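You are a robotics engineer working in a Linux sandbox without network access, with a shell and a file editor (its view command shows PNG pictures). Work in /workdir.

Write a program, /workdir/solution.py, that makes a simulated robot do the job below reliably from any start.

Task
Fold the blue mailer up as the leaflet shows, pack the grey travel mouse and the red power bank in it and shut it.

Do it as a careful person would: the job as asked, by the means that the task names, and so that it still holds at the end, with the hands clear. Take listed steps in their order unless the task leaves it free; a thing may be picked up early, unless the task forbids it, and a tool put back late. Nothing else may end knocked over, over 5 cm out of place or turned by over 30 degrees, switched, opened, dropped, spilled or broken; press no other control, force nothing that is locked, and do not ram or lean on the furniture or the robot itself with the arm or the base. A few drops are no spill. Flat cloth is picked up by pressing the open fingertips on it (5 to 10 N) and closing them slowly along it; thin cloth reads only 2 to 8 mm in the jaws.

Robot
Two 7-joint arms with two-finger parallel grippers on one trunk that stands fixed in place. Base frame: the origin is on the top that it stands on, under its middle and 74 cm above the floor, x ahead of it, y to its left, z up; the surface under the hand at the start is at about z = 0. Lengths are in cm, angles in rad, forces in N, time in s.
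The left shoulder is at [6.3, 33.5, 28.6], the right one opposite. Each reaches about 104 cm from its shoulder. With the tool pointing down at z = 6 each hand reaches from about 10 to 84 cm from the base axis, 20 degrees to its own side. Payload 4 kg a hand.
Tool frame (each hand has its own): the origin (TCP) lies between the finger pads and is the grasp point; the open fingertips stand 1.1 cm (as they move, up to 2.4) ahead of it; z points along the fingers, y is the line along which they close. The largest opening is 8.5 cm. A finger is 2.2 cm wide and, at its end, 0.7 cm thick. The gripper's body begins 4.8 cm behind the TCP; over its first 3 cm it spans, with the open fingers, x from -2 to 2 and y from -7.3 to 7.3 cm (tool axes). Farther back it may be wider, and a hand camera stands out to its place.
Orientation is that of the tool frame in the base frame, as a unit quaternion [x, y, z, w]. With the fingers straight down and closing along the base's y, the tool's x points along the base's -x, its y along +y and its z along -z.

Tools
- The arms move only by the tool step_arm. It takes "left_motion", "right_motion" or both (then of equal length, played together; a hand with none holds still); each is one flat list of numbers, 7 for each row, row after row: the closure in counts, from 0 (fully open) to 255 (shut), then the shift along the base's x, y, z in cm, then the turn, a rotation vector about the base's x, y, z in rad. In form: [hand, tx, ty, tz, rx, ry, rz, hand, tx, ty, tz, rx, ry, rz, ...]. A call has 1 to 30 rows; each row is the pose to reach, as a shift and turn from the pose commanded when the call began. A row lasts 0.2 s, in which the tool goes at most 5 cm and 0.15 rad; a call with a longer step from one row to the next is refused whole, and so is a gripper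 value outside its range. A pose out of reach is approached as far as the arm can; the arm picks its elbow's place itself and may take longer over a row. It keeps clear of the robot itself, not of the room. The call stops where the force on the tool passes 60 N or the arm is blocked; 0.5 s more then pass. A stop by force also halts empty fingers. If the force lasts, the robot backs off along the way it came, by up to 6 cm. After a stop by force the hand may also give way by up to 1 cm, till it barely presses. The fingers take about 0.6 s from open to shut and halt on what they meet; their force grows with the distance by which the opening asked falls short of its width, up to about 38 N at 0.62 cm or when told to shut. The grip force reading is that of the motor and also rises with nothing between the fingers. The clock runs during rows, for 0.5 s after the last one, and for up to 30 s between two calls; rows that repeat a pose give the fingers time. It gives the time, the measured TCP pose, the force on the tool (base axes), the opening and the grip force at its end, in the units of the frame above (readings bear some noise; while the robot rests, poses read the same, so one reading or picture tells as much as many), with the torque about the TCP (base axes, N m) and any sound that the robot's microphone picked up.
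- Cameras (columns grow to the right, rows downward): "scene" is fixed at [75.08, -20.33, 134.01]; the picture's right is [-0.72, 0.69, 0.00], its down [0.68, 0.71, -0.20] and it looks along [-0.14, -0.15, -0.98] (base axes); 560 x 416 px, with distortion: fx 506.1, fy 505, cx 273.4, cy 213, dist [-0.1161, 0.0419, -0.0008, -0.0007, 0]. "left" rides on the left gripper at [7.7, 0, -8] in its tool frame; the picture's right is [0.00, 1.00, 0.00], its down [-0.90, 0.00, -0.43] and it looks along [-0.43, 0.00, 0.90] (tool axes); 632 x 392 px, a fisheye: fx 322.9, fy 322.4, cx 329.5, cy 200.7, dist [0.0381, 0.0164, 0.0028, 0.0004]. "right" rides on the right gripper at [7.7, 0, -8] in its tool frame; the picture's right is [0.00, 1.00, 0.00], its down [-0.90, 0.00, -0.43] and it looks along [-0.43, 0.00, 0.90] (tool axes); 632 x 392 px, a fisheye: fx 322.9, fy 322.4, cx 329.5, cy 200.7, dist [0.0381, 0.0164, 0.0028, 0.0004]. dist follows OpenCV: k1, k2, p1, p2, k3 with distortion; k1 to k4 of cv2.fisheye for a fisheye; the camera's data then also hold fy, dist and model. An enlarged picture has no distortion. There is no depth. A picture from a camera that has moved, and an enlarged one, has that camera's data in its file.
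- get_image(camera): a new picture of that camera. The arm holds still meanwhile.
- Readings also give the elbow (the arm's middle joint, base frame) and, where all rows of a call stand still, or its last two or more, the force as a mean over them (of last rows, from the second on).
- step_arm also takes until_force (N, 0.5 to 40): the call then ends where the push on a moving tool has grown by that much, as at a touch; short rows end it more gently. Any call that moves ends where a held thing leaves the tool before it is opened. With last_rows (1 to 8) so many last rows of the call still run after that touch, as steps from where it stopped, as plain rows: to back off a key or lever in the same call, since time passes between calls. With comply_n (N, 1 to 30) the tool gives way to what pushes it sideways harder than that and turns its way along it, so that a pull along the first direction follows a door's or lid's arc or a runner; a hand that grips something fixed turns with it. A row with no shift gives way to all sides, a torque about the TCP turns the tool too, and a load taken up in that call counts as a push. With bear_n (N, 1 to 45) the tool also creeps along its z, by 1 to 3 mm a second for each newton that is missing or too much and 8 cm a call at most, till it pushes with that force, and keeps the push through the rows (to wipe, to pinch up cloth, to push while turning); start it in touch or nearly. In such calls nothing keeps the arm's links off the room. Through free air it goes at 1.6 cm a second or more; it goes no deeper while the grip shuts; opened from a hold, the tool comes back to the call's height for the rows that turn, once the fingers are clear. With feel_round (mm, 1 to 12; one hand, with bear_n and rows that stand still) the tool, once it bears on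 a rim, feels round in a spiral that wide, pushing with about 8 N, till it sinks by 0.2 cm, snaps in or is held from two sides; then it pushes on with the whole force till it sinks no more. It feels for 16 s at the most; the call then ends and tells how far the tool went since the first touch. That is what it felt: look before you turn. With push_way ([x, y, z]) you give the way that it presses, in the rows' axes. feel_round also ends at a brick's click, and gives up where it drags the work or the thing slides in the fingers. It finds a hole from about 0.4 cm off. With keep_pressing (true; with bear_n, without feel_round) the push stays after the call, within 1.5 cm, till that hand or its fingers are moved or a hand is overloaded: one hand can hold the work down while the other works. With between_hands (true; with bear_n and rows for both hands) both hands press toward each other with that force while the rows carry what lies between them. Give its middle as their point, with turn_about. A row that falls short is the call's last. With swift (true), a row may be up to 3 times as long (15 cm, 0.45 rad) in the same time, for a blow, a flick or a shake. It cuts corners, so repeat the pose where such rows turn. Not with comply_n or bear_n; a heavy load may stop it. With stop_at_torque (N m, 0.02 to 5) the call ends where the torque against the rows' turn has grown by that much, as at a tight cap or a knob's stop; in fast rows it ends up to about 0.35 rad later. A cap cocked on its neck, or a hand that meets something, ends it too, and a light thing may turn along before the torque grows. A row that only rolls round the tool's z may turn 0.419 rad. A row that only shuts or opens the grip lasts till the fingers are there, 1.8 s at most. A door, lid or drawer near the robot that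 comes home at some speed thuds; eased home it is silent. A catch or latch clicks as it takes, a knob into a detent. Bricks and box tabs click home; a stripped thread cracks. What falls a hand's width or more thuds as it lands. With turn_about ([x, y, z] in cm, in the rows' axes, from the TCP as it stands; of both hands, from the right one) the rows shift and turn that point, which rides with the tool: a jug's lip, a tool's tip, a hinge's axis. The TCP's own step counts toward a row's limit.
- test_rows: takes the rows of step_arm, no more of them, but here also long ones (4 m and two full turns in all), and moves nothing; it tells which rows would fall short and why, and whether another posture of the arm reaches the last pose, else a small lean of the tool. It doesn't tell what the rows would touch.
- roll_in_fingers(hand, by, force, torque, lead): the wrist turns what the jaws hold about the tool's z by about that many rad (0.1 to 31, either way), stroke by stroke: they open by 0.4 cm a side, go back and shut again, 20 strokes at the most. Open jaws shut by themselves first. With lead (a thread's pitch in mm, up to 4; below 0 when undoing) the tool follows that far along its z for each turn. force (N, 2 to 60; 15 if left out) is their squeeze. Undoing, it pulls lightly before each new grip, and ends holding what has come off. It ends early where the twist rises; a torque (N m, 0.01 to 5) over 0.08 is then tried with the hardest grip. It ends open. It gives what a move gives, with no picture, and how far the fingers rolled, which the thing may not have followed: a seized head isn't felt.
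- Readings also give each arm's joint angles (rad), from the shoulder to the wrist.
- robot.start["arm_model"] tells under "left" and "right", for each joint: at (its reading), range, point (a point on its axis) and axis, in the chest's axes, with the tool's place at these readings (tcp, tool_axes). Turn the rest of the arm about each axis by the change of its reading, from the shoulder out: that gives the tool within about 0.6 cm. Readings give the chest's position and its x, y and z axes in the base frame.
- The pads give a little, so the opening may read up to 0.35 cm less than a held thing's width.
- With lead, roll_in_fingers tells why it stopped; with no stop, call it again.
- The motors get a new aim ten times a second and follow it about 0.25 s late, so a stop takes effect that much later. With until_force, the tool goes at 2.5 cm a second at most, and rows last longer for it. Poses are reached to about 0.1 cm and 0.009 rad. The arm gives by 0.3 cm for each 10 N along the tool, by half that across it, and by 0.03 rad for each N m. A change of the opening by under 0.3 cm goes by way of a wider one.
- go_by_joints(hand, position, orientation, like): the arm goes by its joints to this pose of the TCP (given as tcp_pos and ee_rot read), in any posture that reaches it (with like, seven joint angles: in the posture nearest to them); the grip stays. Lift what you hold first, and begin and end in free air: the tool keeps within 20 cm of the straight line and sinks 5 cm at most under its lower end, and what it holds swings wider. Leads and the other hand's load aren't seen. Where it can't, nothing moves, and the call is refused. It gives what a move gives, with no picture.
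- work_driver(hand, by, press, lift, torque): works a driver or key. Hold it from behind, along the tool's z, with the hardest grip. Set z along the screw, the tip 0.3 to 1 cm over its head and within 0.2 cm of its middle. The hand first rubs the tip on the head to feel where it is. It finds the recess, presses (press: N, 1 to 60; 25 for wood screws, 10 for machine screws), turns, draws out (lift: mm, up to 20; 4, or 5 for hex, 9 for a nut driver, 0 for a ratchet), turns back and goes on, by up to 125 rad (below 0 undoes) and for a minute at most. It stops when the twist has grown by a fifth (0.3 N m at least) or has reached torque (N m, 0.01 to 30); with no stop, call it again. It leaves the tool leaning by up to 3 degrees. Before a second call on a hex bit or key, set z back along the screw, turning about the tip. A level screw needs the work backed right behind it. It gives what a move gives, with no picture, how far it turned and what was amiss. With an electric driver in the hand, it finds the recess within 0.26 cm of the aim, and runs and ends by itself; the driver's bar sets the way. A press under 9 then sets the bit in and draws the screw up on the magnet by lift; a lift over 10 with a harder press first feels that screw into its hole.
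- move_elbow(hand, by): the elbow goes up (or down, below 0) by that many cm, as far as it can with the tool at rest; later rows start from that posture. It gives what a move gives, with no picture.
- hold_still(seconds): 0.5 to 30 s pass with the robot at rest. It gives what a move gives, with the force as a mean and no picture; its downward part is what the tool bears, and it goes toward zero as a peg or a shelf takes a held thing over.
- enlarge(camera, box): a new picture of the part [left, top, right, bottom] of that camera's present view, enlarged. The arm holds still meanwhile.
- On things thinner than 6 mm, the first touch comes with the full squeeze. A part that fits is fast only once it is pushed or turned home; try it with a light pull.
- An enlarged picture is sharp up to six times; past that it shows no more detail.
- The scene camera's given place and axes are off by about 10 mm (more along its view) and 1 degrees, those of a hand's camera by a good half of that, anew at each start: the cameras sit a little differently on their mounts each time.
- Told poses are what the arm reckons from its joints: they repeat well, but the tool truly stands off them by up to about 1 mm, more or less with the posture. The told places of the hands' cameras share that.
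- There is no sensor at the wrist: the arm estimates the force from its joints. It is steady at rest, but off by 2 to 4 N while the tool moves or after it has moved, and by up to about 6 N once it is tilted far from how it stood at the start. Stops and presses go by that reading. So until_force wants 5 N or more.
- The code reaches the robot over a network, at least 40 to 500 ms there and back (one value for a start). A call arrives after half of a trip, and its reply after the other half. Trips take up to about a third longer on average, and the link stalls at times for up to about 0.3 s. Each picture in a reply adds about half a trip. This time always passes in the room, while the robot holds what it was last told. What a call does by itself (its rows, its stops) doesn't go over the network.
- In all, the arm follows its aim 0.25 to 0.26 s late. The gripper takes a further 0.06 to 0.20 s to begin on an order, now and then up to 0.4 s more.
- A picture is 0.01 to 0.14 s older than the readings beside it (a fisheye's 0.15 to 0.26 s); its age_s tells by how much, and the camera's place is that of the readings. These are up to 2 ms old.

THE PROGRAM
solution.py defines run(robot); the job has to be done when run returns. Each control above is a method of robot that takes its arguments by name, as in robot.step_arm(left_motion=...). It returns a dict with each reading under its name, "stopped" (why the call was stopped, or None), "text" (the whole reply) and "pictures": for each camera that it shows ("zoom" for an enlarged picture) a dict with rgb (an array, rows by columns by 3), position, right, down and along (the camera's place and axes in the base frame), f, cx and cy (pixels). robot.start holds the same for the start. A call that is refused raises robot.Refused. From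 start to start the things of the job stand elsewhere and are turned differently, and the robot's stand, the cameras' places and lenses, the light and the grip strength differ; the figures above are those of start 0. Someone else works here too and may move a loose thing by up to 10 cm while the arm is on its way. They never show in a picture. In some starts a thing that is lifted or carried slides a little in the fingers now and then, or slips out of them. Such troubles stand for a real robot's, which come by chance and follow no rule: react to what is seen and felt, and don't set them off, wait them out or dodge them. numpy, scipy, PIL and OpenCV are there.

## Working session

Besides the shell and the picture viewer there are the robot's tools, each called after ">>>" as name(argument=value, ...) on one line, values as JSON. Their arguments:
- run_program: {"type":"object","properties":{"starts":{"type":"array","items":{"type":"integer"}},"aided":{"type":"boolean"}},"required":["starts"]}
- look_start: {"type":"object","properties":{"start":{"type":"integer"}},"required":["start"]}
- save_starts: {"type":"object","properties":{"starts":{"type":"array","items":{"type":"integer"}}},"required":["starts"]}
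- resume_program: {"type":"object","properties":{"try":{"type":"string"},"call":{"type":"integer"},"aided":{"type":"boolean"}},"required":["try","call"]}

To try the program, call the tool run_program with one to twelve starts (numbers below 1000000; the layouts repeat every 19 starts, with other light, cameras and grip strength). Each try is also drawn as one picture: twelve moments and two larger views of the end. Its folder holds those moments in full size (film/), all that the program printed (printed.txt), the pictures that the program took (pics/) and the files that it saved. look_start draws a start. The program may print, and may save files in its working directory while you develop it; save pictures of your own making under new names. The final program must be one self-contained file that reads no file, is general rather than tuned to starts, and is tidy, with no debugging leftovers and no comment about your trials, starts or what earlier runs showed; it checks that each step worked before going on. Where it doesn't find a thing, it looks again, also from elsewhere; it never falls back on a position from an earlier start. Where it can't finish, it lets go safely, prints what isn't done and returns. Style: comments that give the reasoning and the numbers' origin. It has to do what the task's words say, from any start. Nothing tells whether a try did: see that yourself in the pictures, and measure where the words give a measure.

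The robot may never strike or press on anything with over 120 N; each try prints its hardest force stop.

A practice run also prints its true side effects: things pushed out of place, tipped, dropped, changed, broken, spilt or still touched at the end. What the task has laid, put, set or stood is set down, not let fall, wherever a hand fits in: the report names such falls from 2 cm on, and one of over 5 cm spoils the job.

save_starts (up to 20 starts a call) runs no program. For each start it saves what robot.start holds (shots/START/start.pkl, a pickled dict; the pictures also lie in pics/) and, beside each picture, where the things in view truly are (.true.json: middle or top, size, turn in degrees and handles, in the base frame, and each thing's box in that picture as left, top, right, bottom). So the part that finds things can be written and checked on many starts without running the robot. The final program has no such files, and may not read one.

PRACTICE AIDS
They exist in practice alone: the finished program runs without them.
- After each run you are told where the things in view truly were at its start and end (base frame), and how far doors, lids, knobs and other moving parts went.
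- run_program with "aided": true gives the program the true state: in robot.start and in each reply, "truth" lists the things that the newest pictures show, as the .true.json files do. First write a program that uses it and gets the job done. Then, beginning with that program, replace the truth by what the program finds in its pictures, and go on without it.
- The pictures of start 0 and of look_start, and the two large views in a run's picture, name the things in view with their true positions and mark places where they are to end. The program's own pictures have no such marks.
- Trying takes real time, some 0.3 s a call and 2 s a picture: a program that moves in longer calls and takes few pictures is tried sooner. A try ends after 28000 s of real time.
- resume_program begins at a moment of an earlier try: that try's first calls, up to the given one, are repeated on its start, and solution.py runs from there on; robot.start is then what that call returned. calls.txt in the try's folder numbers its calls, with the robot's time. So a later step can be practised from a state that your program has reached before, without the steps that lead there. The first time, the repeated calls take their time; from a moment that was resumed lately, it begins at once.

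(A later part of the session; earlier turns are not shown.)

```bash
cd /workdir; cat src/h_job.py src/c_hands.py
```

```text
# ------------------------------------------------------------------------------- the job

class Job(Packer):
    """Does whichever step the mailer, as last seen, needs next."""

    TRIES, STEPS = 4, 42    # of any one step, and in all; the job takes about 20 if nothing goes wrong

    def next_step(self):
        """The first step that is still to do, as (what it is, method, arguments); None at the end."""
        fold = self.fold
        if self.table is None:
            return 'finding the mailer', self.survey, ()
        if fold['wall', -1] < 45:
            if not self.at_edge():
                return "sliding the mailer to the table's edge", self.slide_to_edge, ()
            return 'folding the front wall', self.fold_front, ()
        if fold['wall', 1] < 45:
            return 'folding the back wall', self.fold_back, ()
        if fold['lid'] < 25 and not self.lies_at(*self.work_place):
            return 'turning the mailer to the arms', self.turn_to_arms, ()
        for s in self.silent:
            return f'pressing the wall at the {HAND[s]} hand home', self.press_home, (s,)
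        open_ends = [s for s in (-1, 1) if s not in self.latched]
        for s in open_ends:
            if min(fold['ear', s, 1], fold['ear', s, -1]) < 62:
                return f'folding the ears at the {HAND[s]} hand', self.fold_ears, (s,)
        for s in open_ends[::-1]:
            if fold['outer', s] < 18:
                return f'raising the outer wall at the {HAND[s]} hand', self.raise_flap, (s,)
        for s in open_ends:
            return f'rolling the inner wall at the {HAND[s]} hand', self.roll_wall, (s,)
        if fold['lid'] > 80:
            return None
        unpacked = [thing for thing in (self.mouse, self.bank) if not thing.packed]
        if fold['lid'] > 25 and not unpacked:
            return 'shutting the lid', self.shut_lid, ()
        if fold['tuck'] < 30:
            return 'creasing the tuck flap', self.crease_tuck, ()
        for s in ENDS:
            if fold['wing', s] < 80:
                return f'creasing the lid wing at the {HAND[s]} hand', self.crease_wing, (s,)
        for thing in unpacked:
            return f'packing the {thing.name}', self.pack, (thing,)
        return 'shutting the lid', self.shut_lid, ()

    def let_go(self):
        """Open the fingers a little and draw each hand back the way it points."""
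        hands = self.hands
        for s in ENDS:
            hands.aim[s] = hands.measured(s)
            pose = hands.pose(s)
            if pose[0][2] < 21:
                gap = min(FULL, hands.opening(s) + 2) if pose[2] < hands.opening(s) - 0.1 else pose[2]
                try:
                    self.move({s: [backed(pose, 0, gap), backed(pose, 8, gap), raised(backed(pose, 12, gap), 4)]},
                              step=2)
                except Trouble as trouble:
                    print(f'The {HAND[s]} hand could not back off: {trouble}.')

    def do(self):
        tries, lost = {}, False
        while True:
            what, step, arguments = ('seeing the mailer', self.look, ()) if lost else self.next_step() or (None,) * 3
            if what is None:
                print('The mailer is folded, packed and shut.')
                return
            tries[what] = tries.get(what, 0) + 1
            recurring = step in (self.look, self.turn_to_arms, self.pack)
            if sum(tries.values()) > self.STEPS or tries[what] > self.TRIES * (2 if recurring else 1):
                print(f'Not done: {what}, and the steps after it.')
                return
            try:
                step(*arguments)
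                lost = False
            except Trouble as trouble:
                print(f'Trouble while {what}: {trouble}.')
                self.let_go()
                lost = self.table is not None


def run(robot):
    Job(robot).do()
class Hands:
    """Moves the hands. A pose is (fingertips' middle, tool axes, opening), given in `frame`."""

    def __init__(self, robot):
        self.robot, self.now, self.frame = robot, robot.start, Frame()
        self.arms = {s: Arm(robot.start, HAND[s]) for s in ENDS}
        # step_arm takes shifts from the pose last commanded, so that pose is kept track of.
        self.aim = {s: self.measured(s) for s in ENDS}
        self.gap = {s: min(FULL, self.opening(s)) for s in ENDS}
        self.clicks = 0

    def measured(self, s):
        return vec(*self.now[HAND[s] + '_tcp_pos']), Rotation.from_quat(self.now[HAND[s] + '_ee_rot']).as_matrix()

    def opening(self, s):
        return self.now[HAND[s] + '_finger_gap']

    def joints(self, s):
        return vec(*self.now[HAND[s] + '_joint angles'])

    def force(self, s):
        return vec(*self.now[HAND[s] + '_contact_force']) @ self.frame.axes

    def pose(self, s, measured=False):
        tcp, axes = self.measured(s) if measured else self.aim[s]
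        return self.frame.inward(tcp + axes[:, 2] * tip_ahead(self.gap[s])), self.frame.axes.T @ axes, self.gap[s]

    def tcp(self, pose):
        """The TCP's place and axes in the base frame for a pose."""
        axes = self.frame.axes @ pose[1]
        return self.frame.outward(pose[0]) - axes[:, 2] * tip_ahead(pose[2]), axes

    def balls(self):
        return np.vstack([self.arms[s].balls(self.joints(s), min(FULL, self.opening(s))) for s in ENDS])

    def call(self, control, **arguments):
        try:
            self.now = getattr(self.robot, control)(**arguments)
        except self.robot.Refused as refusal:
            raise Trouble(f'{control} was refused: {refusal}') from refusal
        self.clicks += sum(line.count('click') for line in self.now['text'].splitlines()
                           if line.startswith('heard'))
        return self.now['stopped']

    def rows(self, s, way, step, turn):
        """A way cut into rows of at most `step` cm and `turn` rad."""
        rows, (tip, axes, gap) = [], self.pose(s)
        for next_tip, next_axes, next_gap in way:
            shift, swing = vec(*next_tip) - tip, turn_between(axes, next_axes)
            count = math.ceil(max(np.linalg.norm(shift) / step, np.linalg.norm(swing) / turn,
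                                  abs(next_gap - gap) / 2.5, 0.5) - 1e-6)
            rows += [(tip + shift * t, Rotation.from_rotvec(swing * t).as_matrix() @ axes,
                      gap + (next_gap - gap) * t) for t in np.arange(1, count + 1) / count]
            tip, axes, gap = rows[-1]
        return rows

    def move(self, ways, step=3.0, turn=0.12, carrying=False, **options):
        """Lead one or both hands along their ways."""
        if -1 in ways:
            self.keep_elbow_up()
        rows = {s: self.rows(s, way, step, turn) for s, way in ways.items()}
        resumed = 0
        while any(rows.values()):
            count, motions = min(30, max(map(len, rows.values()))), {}
            for s in rows:
                part = (rows[s] + (rows[s][-1:] or [self.pose(s)]) * count)[:count]
                (from_tcp, from_axes), motion = self.aim[s], []
                for pose in part:
                    tcp, axes = self.aim[s] = self.tcp(pose)
                    motion += [round(255 * (1 - pose[2] / FULL)), *(tcp - from_tcp), *turn_between(from_axes, axes)]
                motions[HAND[s] + '_motion'], self.gap[s] = [float(x) for x in motion], part[-1][2]
            stopped = self.call('step_arm', **motions, **options)
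            astray = [s for s in rows if self.astray(s)]
            for s in ENDS:
                if stopped or s in astray or (s in rows and 'bear_n' in options):
                    self.aim[s] = self.measured(s)
            # A row that is out of reach ends the call too, though that doesn't count as a stop.
            ended = stopped or astray and re.search('out of reach.*|$', self.now['text']).group()
            if not ended:
                rows = {s: rows[s][count:] for s in rows}
                continue
            row = re.search(r'rows? (\d+)', ended)
            done = min(count, int(row.group(1)) if row else count) - 1
            for s in rows:
                self.gap[s] = rows[s][min(done, len(rows[s]) - 1)][2] if rows[s] else self.gap[s]
            # Card that slides off a finger counts as a lost load; that does no harm.
            harmless = not stopped or ('left the tool' in stopped and not carrying)
            resumed += 1
            if not harmless or resumed > 5:
                raise Trouble(ended.split(';')[0])
            # Rows that are out of reach come in stretches, so the next one is left out too.
            rows = {s: self.rows(s, rows[s][done:] if stopped else rows[s][done + 2:] or rows[s][done + 1:], step, turn)
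                    for s in rows}

    def astray(self, s):
        """Whether a hand is farther from its aim than its give (0.03 cm a newton) explains.

        The robot's own aim has then changed too: a row fell short, or a press had been kept up.
        """
        (tcp, axes), (aim, aim_axes) = self.measured(s), self.aim[s]
        load = np.linalg.norm(self.force(s))
        return (np.linalg.norm(tcp - aim) > 0.3 + 0.06 * load
                or np.linalg.norm(turn_between(axes, aim_axes)) > 0.03 + 0.006 * load)

    def keep_elbow_up(self):
        """The right elbow tends to swing out behind, toward the partition at the table's back."""
        arm = self.arms[-1]
        if math.degrees(arm.swivel(arm.forward(self.joints(-1))[2])) < -22:
            self.call('move_elbow', hand=HAND[-1], by=6)

    def travel(self, s, pose, swivel=0):
        """Go to a pose in free air and take the elbow-up posture there, as rows let it drift."""
        arm, (tcp, axes) = self.arms[s], self.tcp(pose)
        angles = arm.posture(tcp, axes, swivel)
        if angles is None or arm.room(angles) < 0:
            raise Trouble(f'the {HAND[s]} arm has no posture for the pose wanted')
        stopped = self.call('go_by_joints', hand=HAND[s], position=tcp.tolist(), like=angles.tolist(),
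                            orientation=Rotation.from_matrix(axes).as_quat().tolist())
        self.aim[s] = self.measured(s)
        if stopped:
            self.aim[-s] = self.measured(-s)
            raise Trouble(stopped.split(';')[0])

    def settle(self, poses):
        """Lead the hands to poses in free air; an arm whose posture has drifted gets a fresh one."""
        self.move({s: [pose] for s, pose in poses.items()}, step=4, turn=0.14)
        for s, pose in poses.items():
            angles = self.arms[s].posture(*self.tcp(pose), 0)
            if (angles is not None and self.arms[s].room(angles) > 3
                    and np.abs(angles - self.joints(s)).max() > math.radians(45)):
                self.travel(s, pose)
```

```bash
cd /workdir; cat src/g_pack.py
```

```text
# ------------------------------------------------------------------------------- packing

def redness(view):
    red, green, blue = view.rgb.transpose(2, 0, 1)
    return np.clip(((red + 5) / (np.maximum(green, blue) + 5) - 1.35) * 3, 0, 1)


def greyness(view):
    """Against the beige table, grey plastic is a sixth bluer and about 0.7 times as bright."""
    red, green, blue = cv2.GaussianBlur(view.rgb, (0, 0), 0.7).transpose(2, 0, 1)
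    tint, light = (blue + 3) / (red + 3), green / view.table_light
    cues = [(tint - 1.04) * 18, (1.5 - tint) * 6, (light - 0.25) * 8, (0.97 - light) * 8,
            (0.17 - np.abs((green + 3) / (red + 3) - 1.05)) * 15]
    return np.clip(np.min(cues, axis=0), 0, 1)


class Thing:
    """A thing to pack. In its own frame, x runs across it and y along it."""

    def __init__(self, name, size, roundness, colour, slot):
        self.name, self.size, self.roundness, self.colour, self.slot = name, size, roundness, colour, slot
        self.place = self.first_place = None
        self.packed = False

    def rim(self, grown=0.0, scale=1.0):
        """Its outline from above, a superellipse."""
        round_trip = np.radians(np.arange(0, 360, 7.5))
        circle = np.c_[np.cos(round_trip), np.sin(round_trip)]
        return np.sign(circle) * np.abs(circle) ** self.roundness * (vec(*self.size[:2]) / 2 * scale + grown)

    def hull(self):
        """Points round its body; the rounder it is, the more it narrows toward the top."""
        layers = ((0.15, 1), (0.5, 1), (0.8, 1 - 0.4 * self.roundness ** 2), (1, 1 - self.roundness ** 2))
        return np.vstack([np.c_[self.rim(0, scale), np.full(48, self.size[2] * height)] for height, scale in layers])

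    def find(self, views, table, middle, reach):
        """Its place within `reach` cm of a point, or None: a patch of its colour, size and shape."""
        cell, maps = 0.4, [self.colour(view) * view.open for view in views]
        steps = np.arange(-reach - 8, reach + 8, cell)
        grid = np.stack(np.meshgrid(middle[0] + steps, middle[1] + steps, [0.6 * self.size[2]]), -1)[:, :, 0]
        flat = [(sample(image, view.project(grid)), sample(view.open, view.project(grid)))
                for image, view in zip(maps, views)]
        # Pictures on the upright leaflet seem to lie far back on the table; there a patch counts less.
        near = np.interp(table.inward(grid)[..., 1], (0, 2, 46, 62), (0, 1, 1, 0))
        near *= np.hypot(*np.meshgrid(steps, steps)) < reach
        best = (0.3, None)
        for yaw in range(0, 180, 15):
            inner, outer = np.zeros((2, 41, 41), np.float32)
            for mask, grown in ((inner, 0), (outer, 1.6)):
                corners = self.rim(grown) @ rot(Z, yaw)[:2, :2].T / cell + 20
                cv2.fillPoly(mask, [np.round(corners * 8).astype(np.int32)], 1, shift=3)
            inner, ring = inner / inner.sum(), (outer - inner) / (outer - inner).sum()
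            # Filled inside and empty all round, as a mean over the views that show the spot.
            shown = sum(cv2.filter2D(clear, -1, inner) for _, clear in flat)
            score = sum(cv2.filter2D(image, -1, inner - ring) for image, _ in flat) / np.maximum(shown, 1) * near
            if score.max() > best[0]:
                best = (score.max(), np.r_[grid[np.unravel_index(score.argmax(), score.shape)][:2], yaw])
        if best[1] is None:
            return None
        hull = self.hull()

        def cover(state):
            points, total = Frame(state[:2], state[2]).outward(hull), 0.0
            for image, view in zip(maps, views):
                mask = np.zeros(image.shape, np.uint8)
                pixels = np.clip(view.project(points), -2000, 2000)
                cv2.fillConvexPoly(mask, cv2.convexHull(np.round(pixels * 8).astype(np.int32)), 1, shift=3)
                total += float((image[mask > 0] - 0.35 * view.open[mask > 0]).sum())
            return total

        state = climb(cover, best[1], vec(0.4, 0.4, 8), 4)[0]
        return Frame(state[:2], state[2])


# In the box the hand leans to the front, clear of the tuck flap that hangs over it. Its knuckles
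# (7.3 cm a side) keep it within 2.4 cm of the middle, so the mouse is then pushed aside.
# Things are carried low, so that one that slips out has no height to fall from.
PACK_LEAN, GRIP_HEIGHT, CARRY_HEIGHT = 25, 0.7, 2.0
PACKER = -1     # leaning like that, only the right arm reaches into the box
ASIDE_PLACE = (-54, 11.5, -38)      # for the box, where it stands in the way of a thing


class Packer(Folder):
    def __init__(self, robot):
        super().__init__(robot)
        self.mouse = Thing('grey travel mouse', (5.4, 9.4, 2.2), 0.8, greyness, -2.3)
        self.bank = Thing('red power bank', (4.2, 6.6, 1.8), 0.2, redness, 2.4)
        self.clearing = None

    def lead(self, way, **options):
        self.move({PACKER: way}, **options)

    # ---- finding

    def survey(self):
        views = super().survey()
        # Where the flat blank lay, the table is known to be free.
        self.clearing = self.box.outward((0, 6.5, 0))
        for thing in (self.mouse, self.bank):
            thing.place = thing.first_place = thing.find(views, self.table, self.clearing, 48)

    def locate(self, thing):
        """Look for a thing where it was last seen, then all over the table, then from above."""
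        eyes, last = self.eyes, self.clearing if thing.place is None else thing.place.origin
        place = (thing.find(eyes.all_views(last, 20), self.table, last, 14)
                 or thing.find([eyes.take(camera) for camera in eyes.fixes], self.table, self.clearing, 48))
        for along in (-18, 6):
            if place is None:
                above = self.box.inward(self.clearing + self.table.axes @ vec(along, 8, 33))
                self.reach_over((above, leaning(0, X, -Y), FULL), 0)
                place = thing.find([eyes.take(HAND[PACKER]), eyes.take('scene')], self.table, self.clearing, 48)
        if place is None:
            raise Trouble(f'the {thing.name} is not to be seen')
        thing.place, thing.first_place = place, thing.first_place or place

    def still_there(self, thing):
        """Look again from close by. False if the thing has been moved since the way was planned."""
        before = thing.place
        views = [self.eyes.close_up(before.origin, 20), self.eyes.take(HAND[PACKER])]
        place = thing.find(views, self.table, before.origin, 14)
        if place is None:
            raise Trouble(f'the {thing.name} is no longer to be seen')
        turned = wrapped(place.yaw - before.yaw, 180)
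        thing.place = Frame(place.origin, before.yaw + turned)
        return np.linalg.norm(place.origin - before.origin) < 2 and abs(turned) < 20

    def in_box(self, thing):
        x, y, _ = self.box.inward(thing.place.origin)
        return abs(x) < 7.5 and abs(y) < 4

    # ---- planning

    def box_points(self):
        """Points all over the box and its upright lid, in the base frame."""
        walls = [(x, y, z) for x in range(-10, 11, 2) for y in (-6, 6) for z in (2, 6)]
        lid = [(x, 6, z) for x in range(-8, 9, 4) for z in (10, 14)]
        state = np.r_[self.box.origin[:2], self.box.yaw, [self.fold[name] for name in CREASES]]
        return np.vstack([self.eyes.outline.points(state)[0][::2], self.box.outward(walls + lid)])

    def rate(self, way):
        """How good a way is (below 0: not to be taken), and the elbow's swivel to start it with."""
        arm, box, best = self.hands.arms[PACKER], self.box_points(), (-99, 0)
        poses = way[:1] + [(a[0] + (b[0] - a[0]) * t, Rotation.from_rotvec(turn_between(a[1], b[1]) * t).as_matrix()
                            @ a[1], b[2]) for a, b in zip(way, way[1:]) for t in (1 / 3, 2 / 3, 1)]
        # Farther back than the things lay, the leaflet may stand; it leans back by 0.3 cm a cm.
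        back = 3 + max(self.table.inward(thing.first_place.origin)[1]
                       for thing in (self.mouse, self.bank) if thing.first_place)
        for swivel in (0, 25):
            angles, room, clear, beyond = arm.posture(*self.hands.tcp(way[0]), swivel), 25, 4, 0
            for pose in poses:
                angles = None if angles is None else arm.solve(*self.hands.tcp(pose), swivel, angles)
                if angles is None:
                    break
                balls = arm.balls(angles, pose[2])
                low = balls[balls[:, 2] < 22]
                room, clear = min(room, arm.room(angles)), min(clear, distance(balls, box))
                beyond = np.max(self.table.inward(low[:, :3])[:, 1] + low[:, 3] - 0.3 * low[:, 2] - back, initial=beyond)
            else:
                score = min(room - 4, 4 * (clear - 1))
                best = max(best, (score if score < 0 else 40 + score + room / 3 - 3 * beyond - swivel / 10, swivel))
        return best

    def fetching(self, thing, quarter, lean, roll):
        """The way from above a thing, low round the box's end, to where it is lifted over the wall.

        `quarter` picks the side of the thing that the camera is on; `roll` the way round the hand turns.
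        """
        heading = thing.place.yaw - self.box.yaw + 90 * quarter
        camera, width = rot(Z, heading) @ -Y, thing.size[quarter % 2]
        middle, axes = self.box.inward(thing.place.origin), leaning(lean, camera, camera)
        tip = middle + Z * (GRIP_HEIGHT + 0.7 * abs(sin(lean))) + 0.5 * axes[:, 2] * (1, 1, 0)
        # Asked for 0.8 cm less than the width, the fingers squeeze with their full force.
        wide, tight = min(FULL, width + 2.4), width - 0.8
        way = [(tip + 9 * Z, axes, wide), (tip, axes, wide), (tip + CARRY_HEIGHT * Z, axes, tight)]
        stops = [vec(-21, max(13, middle[1] - 5), 0)] if middle[1] > 6 and middle[0] > -21 else []
        stops += [vec(-22, 3, 0)] if middle[1] > 3 else []
        stops += [vec(-21, -5.5, 0)]
        turn = wrapped(-heading) + 360 * roll
        for stop, share in zip(stops, np.linspace(0, 1, len(stops) + 1)[1:]):
            camera = rot(Z, heading + share * turn) @ -Y
            way.append((stop + Z * (tip[2] + CARRY_HEIGHT), leaning(lean, camera, camera), tight))
        return way

    def plan_fetch(self, thing):
        """The best grasp, as the swivel and the arguments of `fetching`; None if there is none."""
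        plans = []
        # The mouse is too long to be gripped by its ends.
        for quarter in range(0, 4, 1 if thing.size[1] < FULL - 1.5 else 2):
            heading = wrapped(thing.place.yaw - self.box.yaw + 90 * quarter)
            for lean in (PACK_LEAN, 12, 0, -12, 40, -25):
                for roll in (0, int(np.sign(heading))) if abs(heading) > 100 else (0,):
                    score, swivel = self.rate(self.fetching(thing, quarter, lean, roll))
                    # Better are a lean that needn't change in the box, and a grip on the long sides.
                    if score > 0:
                        plans.append((score - abs(PACK_LEAN - lean) / 3 - 4 * (quarter % 2), swivel, quarter, lean, roll))
        return max(plans)[1:] if plans else None

    # ---- moving

    def reach_over(self, pose, swivel):
        """Go to a pose beside the box, at a height of 30 cm if the lid is near the way."""
        tip, axes, _ = self.hands.pose(PACKER)
        line = np.vstack([np.linspace(tip, pose[0], 12) + Z * up for up in (0, 10)])
        if distance(np.c_[self.box.outward(line), np.full(24, 10)], self.box_points()) > 0:
            self.lead([(tip, axes, pose[2])])
            self.hands.travel(PACKER, pose, swivel)
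        else:
            self.lead([(vec(*tip[:2], 30), axes, pose[2])])
            self.hands.travel(PACKER, (vec(*pose[0][:2], 27), pose[1], pose[2]), swivel)
            self.lead([pose])

    def draw_out(self, thing, goal):
        """Other gear stands too close to the mouse for the jaws: a fingertip laid on its far slope
        slides it out onto the free table, as one moves a mouse."""
        def way():
            start, end = self.box.inward(thing.place.origin), self.box.inward(goal)
            toward = unit(end - start)
            axes = leaning(50, toward, -toward)
            # The fingertips' low edge goes nearly halfway out to its rim, 0.35 cm lower than its crest.
            rim = self.box.inward(thing.place.outward(np.c_[thing.rim(), np.zeros(48)])) - start
            touch = start + 0.45 * (rim @ toward).min() * toward + Z * (thing.size[2] - 0.35) + 1.1 * axes[:, 0]
            drawn = touch + end - start
            # It starts short of the mouse and open, so that the hand's camera sees it past the fingers.
            return [(touch + 10 * toward + 11 * Z, axes, FULL), (touch + 3 * toward + 7 * Z, axes, 0),
                    (touch + 1.5 * Z, axes, 0), (touch, axes, 0), (drawn, axes, 0), (drawn + 9 * Z, axes, 0)]

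        score, swivel = self.rate(way())
        while score < 0:
            if np.linalg.norm(goal - thing.place.origin) < 7:
                raise Trouble(f'there is no room to slide the {thing.name} out')
            goal = goal + 2 * unit(thing.place.origin - goal)
            score, swivel = self.rate(way())
        self.reach_over(way()[0], swivel)
        if self.still_there(thing):
            _, near, over, touch, drawn, clear = way()
            self.lead([near, over])
            self.lead([touch], step=0.4)
            self.lead([drawn], step=1)
            self.lead([clear])
            thing.place = Frame(goal, thing.place.yaw)

    def check_hold(self, thing, tight):
        if not 0.25 < self.hands.opening(PACKER) - tight < 1.3:
            raise Trouble(f'the {thing.name} is not in the fingers')

    def put_in(self, thing, quarter, lean, roll):
        over, down, lifted, *round_box = self.fetching(thing, quarter, lean, roll)
        axes, tight = leaning(PACK_LEAN, -Y, -Y), lifted[2]
        self.lead([over, raised(down, 3)])
        self.lead([down, backed(down, 0, tight), backed(down, 0, tight)], step=1.5)
        self.check_hold(thing, tight)
        # Leaning otherwise than it was picked up with, the thing hangs aslant by this much.
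        droop = thing.size[1 - quarter % 2] / 2 * abs(sin(PACK_LEAN - lean))
        seat, high = vec(thing.slot, 0.3, CARD + down[0][2]), WALL_TOP + down[0][2] + droop + 1.2
        try:
            self.lead([lifted] + round_box, carrying=True)
            self.check_hold(thing, tight)
            # It crosses the end wall at the front, ahead of the lid's wing.
            self.lead([(vec(-17, -5.5, high), axes, tight), (vec(thing.slot, -5.5, high), axes, tight),
                       (vec(thing.slot, 0, high), axes, tight), (seat + Z * (droop + 1), axes, tight)],
                      step=2.5, carrying=True)
            self.check_hold(thing, tight)
        finally:
            thing.place = Frame(self.box.outward(self.hands.pose(PACKER, measured=True)[0]))
        # Its low end meets the floor first, and it swivels level between the pads.
        loose = tight + 1.6
        self.lead([(seat, axes, tight)], step=0.4)
        self.lead([(seat, axes, loose), (seat, axes, loose), (seat + vec(0, -1, 3.5), axes, loose)], step=1.5)
        if thing is self.mouse:
            self.lead([(vec(2.6, -0.7, 4.5), axes, 0), (vec(2.6, 0.5, 1.2), axes, 0)], step=2)
            self.lead([(vec(-1.2, 0.5, 1.2), axes, 0), (vec(0, -0.7, 4.5), axes, 0)], step=1)
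        gap = self.hands.gap[PACKER]
        self.lead([(vec(0, -3.5, 10), axes, gap), (vec(-12, -8, 18), axes, gap)])
        self.look()

    def pack(self, thing):
        """Do what the thing, as it is now seen, needs next."""
        self.locate(thing)
        outward = unit(self.clearing - thing.first_place.origin)
        if self.in_box(thing):
            thing.packed, self.work_place = True, WORK_PLACE
        elif thing is self.mouse and (thing.place.origin - thing.first_place.origin) @ outward < 6:
            self.draw_out(thing, thing.first_place.origin + 12 * outward)
        else:
            plan = self.plan_fetch(thing)
            if plan is None:
                self.work_place = ASIDE_PLACE
                raise Trouble(f'the hand does not get at the {thing.name}')
            self.reach_over(self.fetching(thing, *plan[1:])[0], plan[0])
            if self.still_there(thing):
                self.put_in(thing, *plan[1:])
            else:
                self.lead([raised(self.hands.pose(PACKER), 12)])
```

```bash
cd /workdir; cat src/e_sight.py; cat dev/hook.py; cat dev/t6.py; sed -n 1,70p src/a_geom.py
```

```text
# How a side flap may be left, as the angles of its outer wall, its top and its inner wall.
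END_SHAPES = [(0, 0, 0), (38, 0, 0), (38, -15, 0), (50, 40, 0), (52, 40, 35), (55, 40, 65), (90, 80, 100)]


class Eyes:
    """Takes pictures, and keeps what is known of the cameras' mounting errors."""

    def __init__(self, robot, hands):
        self.robot, self.hands, self.outline = robot, hands, Outline()
        self.fixes = {camera: np.zeros(6) for camera in ('scene', 'left', 'right')}
        self.overview = self.view('scene', robot.start['pictures']['scene'])

    def view(self, camera, picture):
        mount = np.eye(3) if camera == 'scene' else self.hands.measured(1 if camera == 'left' else -1)[1]
        view = View(camera, picture, mount, self.hands.balls())
        view.remount(self.fixes[camera])
        return view

    def take(self, camera):
        return self.view(camera, self.robot.get_image(camera=camera)['pictures'][camera])

    def close_up(self, middle, half):
        """The scene camera's picture of what lies within `half` cm of a point."""
        self.overview.remount(self.fixes['scene'])
        corners = self.overview.project(middle + half * np.array([X, -X, Y, -Y]))
        size = self.overview.rgb.shape[1::-1]
        low, high = np.clip(corners.min(0), 0, size), np.clip(corners.max(0), 0, size)
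        if (high - low).min() < 40:
            return self.take('scene')
        box = [int(x) for x in (*low, *high)]
        return self.view('scene', self.robot.enlarge(camera='scene', box=box)['pictures']['zoom'])

    def all_views(self, middle, half=32):
        # The scene comes first: a hand camera's picture lags, and the arm has by then come to rest.
        return [self.close_up(middle, half), self.take('left'), self.take('right')]

    def read_mailer(self, views, box, fold, doubtful, known):
        """The mailer's place and crease angles, or None if no shape of it explains the views.

        `fold` is what is expected. The `doubtful` creases may be anywhere, the `known` ones are
        held by the box itself, those that were never bent stay flat, and the rest may have crept.
        """
        outline = self.outline
        state = np.r_[box.origin[:2], box.yaw, [fold[name] for name in CREASES]]
        spread = np.r_[5, 5, 10, [0 if name in known else 10 if name in doubtful or abs(fold[name]) > 8 else 2
                                  for name in CREASES]]
        steps = np.where(spread == 10, 8.0, 0.0)
        steps[:3] = 2, 2, 4

        def cover(trial):
            # A crease that the views don't show stays as expected: a pixel for each degree off.
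            return outline.cover(views, trial) - np.abs(trial - expected)[3:].sum()

        def best_of(names, choices):
            trials = np.tile(state, (len(choices) + 1, 1))
            trials[1:, [3 + CREASES.index(name) for name in names]] = choices
            return max(trials, key=cover)

        expected, best = state, (0.0, None)
        for thorough in (False, True):
            if thorough:
                # Someone may have moved it, or a crease may have given way.
                doubtful = [name for name in CREASES if name not in known]
                starts = [state + np.r_[dx, dy, turn, np.zeros(len(CREASES))] for dx in range(-12, 13, 6)
                          for dy in range(-12, 13, 6) for turn in (-40, -20, 0, 20, 40)]
                state = max(starts, key=cover)
            state = climb(cover, state, steps[:3], 2)[0]
            for s in [s for s in ENDS if ('top', s) in doubtful]:
                state = best_of([('outer', s), ('top', s), ('inner', s)], END_SHAPES)
            for name in [name for name in CREASES if name in doubtful]:
                state = best_of([name], [[angle] for angle in range(0, 121, 10)])
            state = climb(cover, state, steps, 3)[0]
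            state, tally = outline.fit(views, state, spread, self.fixes)
            in_view, fitting = tally.sum(0)
            share = fitting / max(in_view, 100)
            if share > best[0] + 0.03:
                best = (share, state)
            if share > 0.8:
                break
        # Panels seen edge-on show no blue, so even the right shape may fit only two thirds of its rim.
        share, state = best
        return (Frame(state[:2], state[2]), dict(zip(CREASES, state[3:]))) if share > 0.55 else None




# ================= practice only =================
import pickle, base64, time
TRUE = {('wall', -1): 'front wall', ('wall', 1): 'back wall', 'lid': 'lid', 'tuck': 'tuck flap'}
for _s, _n in ((-1, 'left'), (1, 'right')):
    TRUE.update({('ear', _s, -1): _n + ' front ear', ('ear', _s, 1): _n + ' back ear', ('outer', _s): _n + ' outer wall', ('top', _s): _n + ' wall top', ('inner', _s): _n + ' inner wall', ('wing', _s): _n + ' lid wing'})
AB = {k: ''.join(w[0] for w in n.split()) for k, n in TRUE.items()}
class D: calls = 0; t0 = time.time(); n = 0; T = {}; fold = {}; shown = {}; looks = 0; snaps = 0; job = None; elbow = 0; pics = []
def log(*a):
    with open('log.txt', 'a') as f: print(*a, file=f)
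ff = lambda v, n=1: ','.join(('%.' + str(n) + 'f') % x for x in v)
class Spy:
    def __init__(s, robot): s._r = robot; s.start = robot.start; s.Refused = robot.Refused; note(robot.start)
    def __getattr__(s, k):
        def call(**kw):
            D.calls += 1
            if D.calls > 450 or time.time() - D.t0 > LIMIT * 60: raise SystemExit
            D.n += 1; r = getattr(s._r, k)(**kw); note(r)
            if k in ('get_image', 'enlarge'): D.pics.append(D.n)
            else:
                for line in r['text'].split('\n'):
                    if line.strip() and not line.startswith(('time_s', 'left_', 'right_', 'chest', 'left joints allow', 'right joints allow', 'stops so far', 'truth', 'truly')): log('    >>', line[:170])
                e = (r['right_elbow'][0] + r['right_elbow'][1]) / 2 ** .5; D.elbow = min(D.elbow, e)
            return r
        return call
def note(r):
    if 'truth' not in r: return
    now = {t['name'].replace('blue mailer ', ''): t for t in r['truth']}
    D.fresh = now; D.T.update(now)
    for k, n in TRUE.items():
        if n in now: D.fold[k] = now[n]['now']
def true_box():
    m = D.T.get('blue mailer')
    if not m: return None
    return Frame(m['centre'], m['yaw'])
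def snap(hands, label):
    m = D.T.get('blue mailer')
    if not m: return
    fr = placed(D.fold); F = hands.frame; Rm = F.axes.T @ rot(Z, m['yaw']); tm = F.inward(m['centre']) - Z * .15
    if m['tilt'] > 0:
        src = [(0, 0, .15)]; dst = [m['centre']]
        for k in (('wall', 1), ('wall', -1), ('outer', 1), ('outer', -1)):
            if TRUE[k] in D.fresh: src.append((*PANELS[k][1], .15)); dst.append(D.fresh[TRUE[k]]['pivot'])
        src = np.array(src, float); dst = F.inward(dst)
        if len(src) >= 3 and np.linalg.matrix_rank(src - src.mean(0), 0.1) == 2:
            Rm = Rotation.align_vectors(dst - dst.mean(0), src - src.mean(0))[0].as_matrix(); tm = dst.mean(0) - Rm @ src.mean(0)
    k = 11; im = np.full((300, 1320, 3), 255, np.uint8)
    views = [(lambda p: np.c_[260 + k * p[:, 0], 275 - k * p[:, 2]], 0, 520), (lambda p: np.c_[200 + k * p[:, 1], 275 - k * p[:, 2]], 520, 950), (lambda p: np.c_[185 + 7 * p[:, 0], 190 - 7 * p[:, 1]], 950, 1320)]
    for f, u0, u1 in views:
        v = np.full((300, u1 - u0, 3), 255, np.uint8)
        if u0 < 900: cv2.line(v, (0, 275), (600, 275), (150, 150, 150))
        poly = lambda q, col, hull=False: cv2.polylines(v, [cv2.convexHull((f(q) * 16).astype(np.int32)) if hull else (f(q) * 16).astype(np.int32)], True, col, 1, cv2.LINE_AA, 4)
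        for s, col in ((1, (0, 150, 0)), (-1, (0, 0, 220))):
            p, R = hands.measured(s)
            for box in hand_boxes(min(8.5, hands.opening(s))): poly(F.inward(box @ R.T + p), col, True)
        for name, (_, _, _, pts) in PANELS.items():
            R, t = fr[name]; poly((np.c_[pts, np.full(len(pts), .15)] @ R.T + t) @ Rm.T + tm, (200, 80, 0))
        for n in ('grey travel mouse', 'red power bank'):
            if n in D.T:
                t = D.T[n]; c = np.array([(a, b, c) for a in (-.5, .5) for b in (-.5, .5) for c in (-.5, .5)]) * t['size']
                poly(F.inward(c @ rot(Z, t['yaw']).T + t['centre']), (0, 0, 0), True)
        im[:, u0:u1] = v; im[:, u0] = 0
    cv2.putText(im, label, (5, 15), 0, .5, (0, 0, 0)); im[-1] = 0
    cv2.imwrite('snap_%03d.png' % D.n, im)
def hand_boxes(gap):
    a = tip_ahead(gap); h = gap / 2; out = []
    def prism(pts, x0, x1): out.append(np.array([(x, y, z) for x in (x0, x1) for y, z in pts]))
    rect = lambda y0, y1, z0, z1: [(y0, z0), (y1, z0), (y1, z1), (y0, z1)]
    k = 6.1 + 1.2 * min(1, gap / 8.5); kz = -6.2 - 3 * gap / 8.5
    for s in (1, -1):
        prism(rect(s * h, s * (h + .7), a, a - 3.7), -1.1, 1.1); prism(rect(s * h, s * (h + 1.3), a - .7, a - 5), -1.0, 1.0)
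        prism([(s * (h + .5), a - 4.2), (s * (h + 3.2), a - 4.3), (s * k, kz), (s * 3, -8.5)], -1.4, 1.4)
    prism([(-1.5, -4.8), (1.5, -4.8), (4.2, -8), (-4.2, -8)], -2, 2); prism(rect(-3.7, 3.7, -9.8, -35), -3.7, 3.7)
    prism(rect(-1.7, 1.7, -8.2, -12.3), -5.4, -3.3); prism(rect(-2, 2, -8.3, -12), 6, 9.6); prism(rect(-4, 4, -13.6, -16.5), 3.5, 7.7)
    return out
import sys
_move = Hands.move
def move(self, ways, *a, **k):
    f = sys._getframe(1); label = '%s:%d' % (f.f_code.co_name, f.f_lineno - f.f_code.co_firstlineno)
    try: return _move(self, ways, *a, **k)
    finally:
        ch = {n: x for n, x in D.fold.items() if abs(x - D.shown.get(n, 0)) > 2.5}; D.shown.update(ch)
        txt = ' '.join('%s=%.0f' % (AB[n], x) for n, x in ch.items()); m = D.T.get('blue mailer')
        if m:
            o = self.frame.inward(m['centre']); dy = wrapped(m['yaw'] - self.frame.yaw)
            if np.abs(o - Z * .2).max() > .25 or abs(dy) > 1.5 or m['tilt']: txt += ' M%s y%+.0f t%s' % (ff(o), dy, m['tilt'])
        sw = lambda s: math.degrees(Arm.swivel(self.arms[s].forward(self.joints(s))[2]))
        log('  %d %s %s' % (D.n, label, txt), *['|%s %s F%s g%.1f s%.0f r%.0f' % (HAND[s][0].upper(), ff(self.pose(s, True)[0]), ff(self.force(s), 0), self.opening(s), sw(s), self.arms[s].room(self.joints(s))) for s in ways])
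        snap(self, '%d %s' % (D.n, label))
Hands.move = move
_fit = Outline.fit
def fit(self, *a, **k):
    r = _fit(self, *a, **k); D.tally = r[1]
    if k.get('calibrate'): log('  calib', r[1].tolist())
    return r
Outline.fit = fit
_read = Eyes.read_mailer
def read_mailer(self, views, box, fold, *a):
    t = time.time(); got = _read(self, views, box, fold, *a); tb = true_box()
    pickle.dump(dict(views=[(v.camera, {k: x for k, x in v.picture.items() if k != 'rgb'}, v.mount, cv2.imencode('.png', v.picture['rgb'])[1]) for v in views], balls=self.hands.balls(), fixes=self.fixes, box=(box.origin, box.yaw), fold=dict(fold), args=a,
                     true=(D.T.get('blue mailer'), dict(D.fold)), things={n: D.T.get(n) for n in ('grey travel mouse', 'red power bank')}), open('look_%03d.pkl' % D.n, 'wb'))
    txt = 'LOOK %d %s %.1fs' % (D.n, D.tally.tolist(), time.time() - t)
    if got and tb:
        txt += ' err %s y%.1f ' % (ff(tb.inward(got[0].origin)[:2], 2), wrapped(got[0].yaw - tb.yaw)) + ' '.join('%s %.0f/%.0f' % (AB[n], got[1][n], D.fold[n]) for n in CREASES if n in D.fold and abs(got[1][n] - D.fold[n]) > 4)
    elif got: txt += ' ' + ' '.join('%s=%.0f' % (AB[n], x) for n, x in got[1].items() if abs(x) > 4)
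    else: txt += ' NOT SEEN'
    log(txt)
    if TRUST and tb:
        if got and np.linalg.norm(got[0].origin - tb.origin) < .25 and abs(wrapped(got[0].yaw - tb.yaw)) < 1: tb = got[0]
        return tb, {**fold, **D.fold}
    return got
Eyes.read_mailer = read_mailer
_find = Thing.find
def find(self, views, table, middle, reach):
    pickle.dump([(v.camera, {k: x for k, x in v.picture.items() if k != 'rgb'}, v.eye, v.axes, cv2.imencode('.png', v.picture['rgb'])[1], cv2.imencode('.png', v.open.astype(np.uint8))[1]) for v in views], open('find_%03d.pkl' % D.n, 'wb'))
    t = time.time(); got = _find(self, views, table, middle, reach); T = D.T.get(self.name)
    log('FIND %d %s %.1fs' % (D.n, self.name, time.time() - t), got and '%s y%.0f' % (ff(got.origin[:2]), got.yaw), T and 'true %s y%.0f t%s' % (ff(T['centre']), T['yaw'] + 90 * ('bank' in self.name), T['tilt']))
    return got
Thing.find = find
_next = Job.next_step
def next_step(self):
    n = _next(self); h = self.hands
    if self.box is not None:
        tb = true_box()
        if tb and not D.looks: log('survey err', ff(tb.inward(self.box.origin)[:2], 2), '%.1f' % wrapped(self.box.yaw - tb.yaw), 'edge', self.table and (ff(self.table.origin), round(self.table.yaw, 1)), {c: ff(x, 2) for c, x in self.eyes.fixes.items()})
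        D.looks += 1
    log('STEP call %d t%.0f elbow %.0f: %s' % (D.n, h.now['time_s'], D.elbow, n and n[0])); D.elbow = 0
    keep = {k: v for k, v in self.__dict__.items() if k not in ('hands', 'eyes', 'move', 'mouse', 'bank')}
    enc = lambda v: ('F', v.origin, v.yaw) if isinstance(v, Frame) else v
    pickle.dump(dict(n=D.n, job={k: enc(v) for k, v in keep.items()}, things=[(t.packed, [p and (p.origin, p.yaw) for p in (t.place, t.first_place)]) for t in (self.mouse, self.bank)], aim=h.aim, gap=h.gap, fixes=self.eyes.fixes, now={k: v for k, v in h.now.items() if k not in ('pictures', 'truth', 'text')}, model={k: D.first[k] for k in ('arm_model', 'chest position')},
                     scene={k: v for k, v in D.first['pictures']['scene'].items() if k != 'rgb'}, size=D.first['pictures']['scene']['rgb'].shape, fold=D.fold), open('mark_%03d.pkl' % D.n, 'wb'))
    if n and STOP and STOP in n[0]: raise SystemExit
    return n
Job.next_step = next_step; Job.TRIES, Job.STEPS = 3, 30
def run(robot):
    spy = Spy(robot); D.first = robot.start
    if STATE:
        d = pickle.loads(base64.b64decode(STATE)); D.n = d['n']; D.fold = {**d['fold'], **D.fold}; D.looks = 1
        D.first = spy.start = {**d['now'], **d['model'], 'text': '', 'pictures': {'scene': {**d['scene'], 'rgb': np.full(d['size'], 128, np.uint8)}}}
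    job = Job(spy)
    if STATE:
        job.__dict__.update({k: Frame(v[1], v[2]) if isinstance(v, tuple) and v[:1] == ('F',) else v for k, v in d['job'].items()})
        job.hands.aim, job.hands.gap, job.eyes.fixes = d['aim'], d['gap'], d['fixes']; job.place(job.box)
        for t, (packed, ps) in zip((job.mouse, job.bank), d.get('things', [])): t.packed = packed; t.place, t.first_place = [p and Frame(*p) for p in ps]
        if job.clearing is None: job.clearing = Frame((55.2, -37.3), 103).outward((0, 6.5, 0))
        job.look()
    try: job.do()
    except SystemExit: print('stopped for practice')
from lib import *
import os
from multiprocessing import Pool
cv2.setNumThreads(1)
def one(f):
    run=f.split('/')[-2]; n=int(f[-7:-4]); d,vs,e=load_look(run,n); T=true_state(d); rec=[]
    _fit=e.outline.fit
    def fit(*a,**k):
        r=_fit(*a,**k); rec.append(r); return r
    e.outline.fit=fit
    g=e.read_mailer(vs,d['box'],d['fold'],*d['args']); out=' '.join('%s %.0f/%.0f'%(k,g[1][k],T[3+i]) for i,k in enumerate(CREASES) if abs(g[1][k]-T[3+i])>12).replace("'",'') if g else 'NONE'
    for st,t in rec[:0]:
        sh=e.outline.points(st); ins=tot=0
        for v in vs:
            m=(e.outline.silhouette(e.outline.pixels(v,*sh),v.blue.shape)>0)&(v.open>.5); ins+=(v.blue[m]>0).sum(); tot+=m.sum()
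        er=np.abs(st-T)
        out+=' | fit %.2f in %.2f err %.1f %.1f a%.0f'%(t[:,1].sum()/t[:,0].sum(),ins/max(1,tot),np.hypot(*er[:2]),er[2],er[3:].max())
    t=rec[0][1]
    return run[4:],n,out,t[:,1].sum()/t[:,0].sum()
if __name__=='__main__':
    fs=sorted(f for a in sys.argv[1:] for f in glob.glob('/workdir/runs/%s/look_*.pkl'%a))
    for r in Pool(2).map(one,fs):
        if r[2]: print(*r[:3],'%.2f'%r[3])
"""Fold the blue mailer as its leaflet shows, pack the mouse and the power bank, shut it.

Lengths are in cm and angles in degrees, unless they go to the robot. Most ways are laid out
in the mailer's own frame: the origin lies on the table under the middle of its floor, x runs
along its long side, y toward the lid. The left hand works at the end s = +1 (x > 0), the
right hand at the end s = -1. e = -1 stands for the front wall, e = +1 for the back wall.
"""
import math
import re

import cv2
import numpy as np
from scipy.spatial.transform import Rotation

X, Y, Z = np.eye(3)
ENDS = (1, -1)
HAND = {1: 'left', -1: 'right'}


class Trouble(Exception):
    """A step went wrong; the hands let go, the mailer is looked at, and the job goes on."""


# ------------------------------------------------------------------------------ geometry

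def vec(*values):
    return np.array(values, float)


def unit(v):
    return np.asarray(v, float) / np.linalg.norm(v)


def sin(deg):
    return math.sin(math.radians(deg))


def cos(deg):
    return math.cos(math.radians(deg))


def bearing(v):
    return math.degrees(math.atan2(v[1], v[0]))


def wrapped(deg, period=360):
    return (deg + period / 2) % period - period / 2


def rot(axis, deg):
    """The matrix of a turn about a unit axis."""
    x, y, z = axis
    cross = np.array([[0, -z, y], [z, 0, -x], [-y, x, 0]])
    return np.eye(3) + sin(deg) * cross + (1 - cos(deg)) * cross @ cross


def turn_between(first, second):
    """The rotation vector (rad) that leads from one orientation to another."""
    return Rotation.from_matrix(second @ first.T).as_rotvec()


def pointing(along, camera):
    """Tool axes: the fingers point along `along`, the hand's camera stands toward `camera`."""
    z = unit(along)
    x = unit(camera - z * (z @ camera))
    return np.column_stack([x, np.cross(z, x), z])


def leaning(deg, toward, camera):
    """Tool axes: fingers down, the wrist leaning by `deg` toward the level way `toward`."""
```

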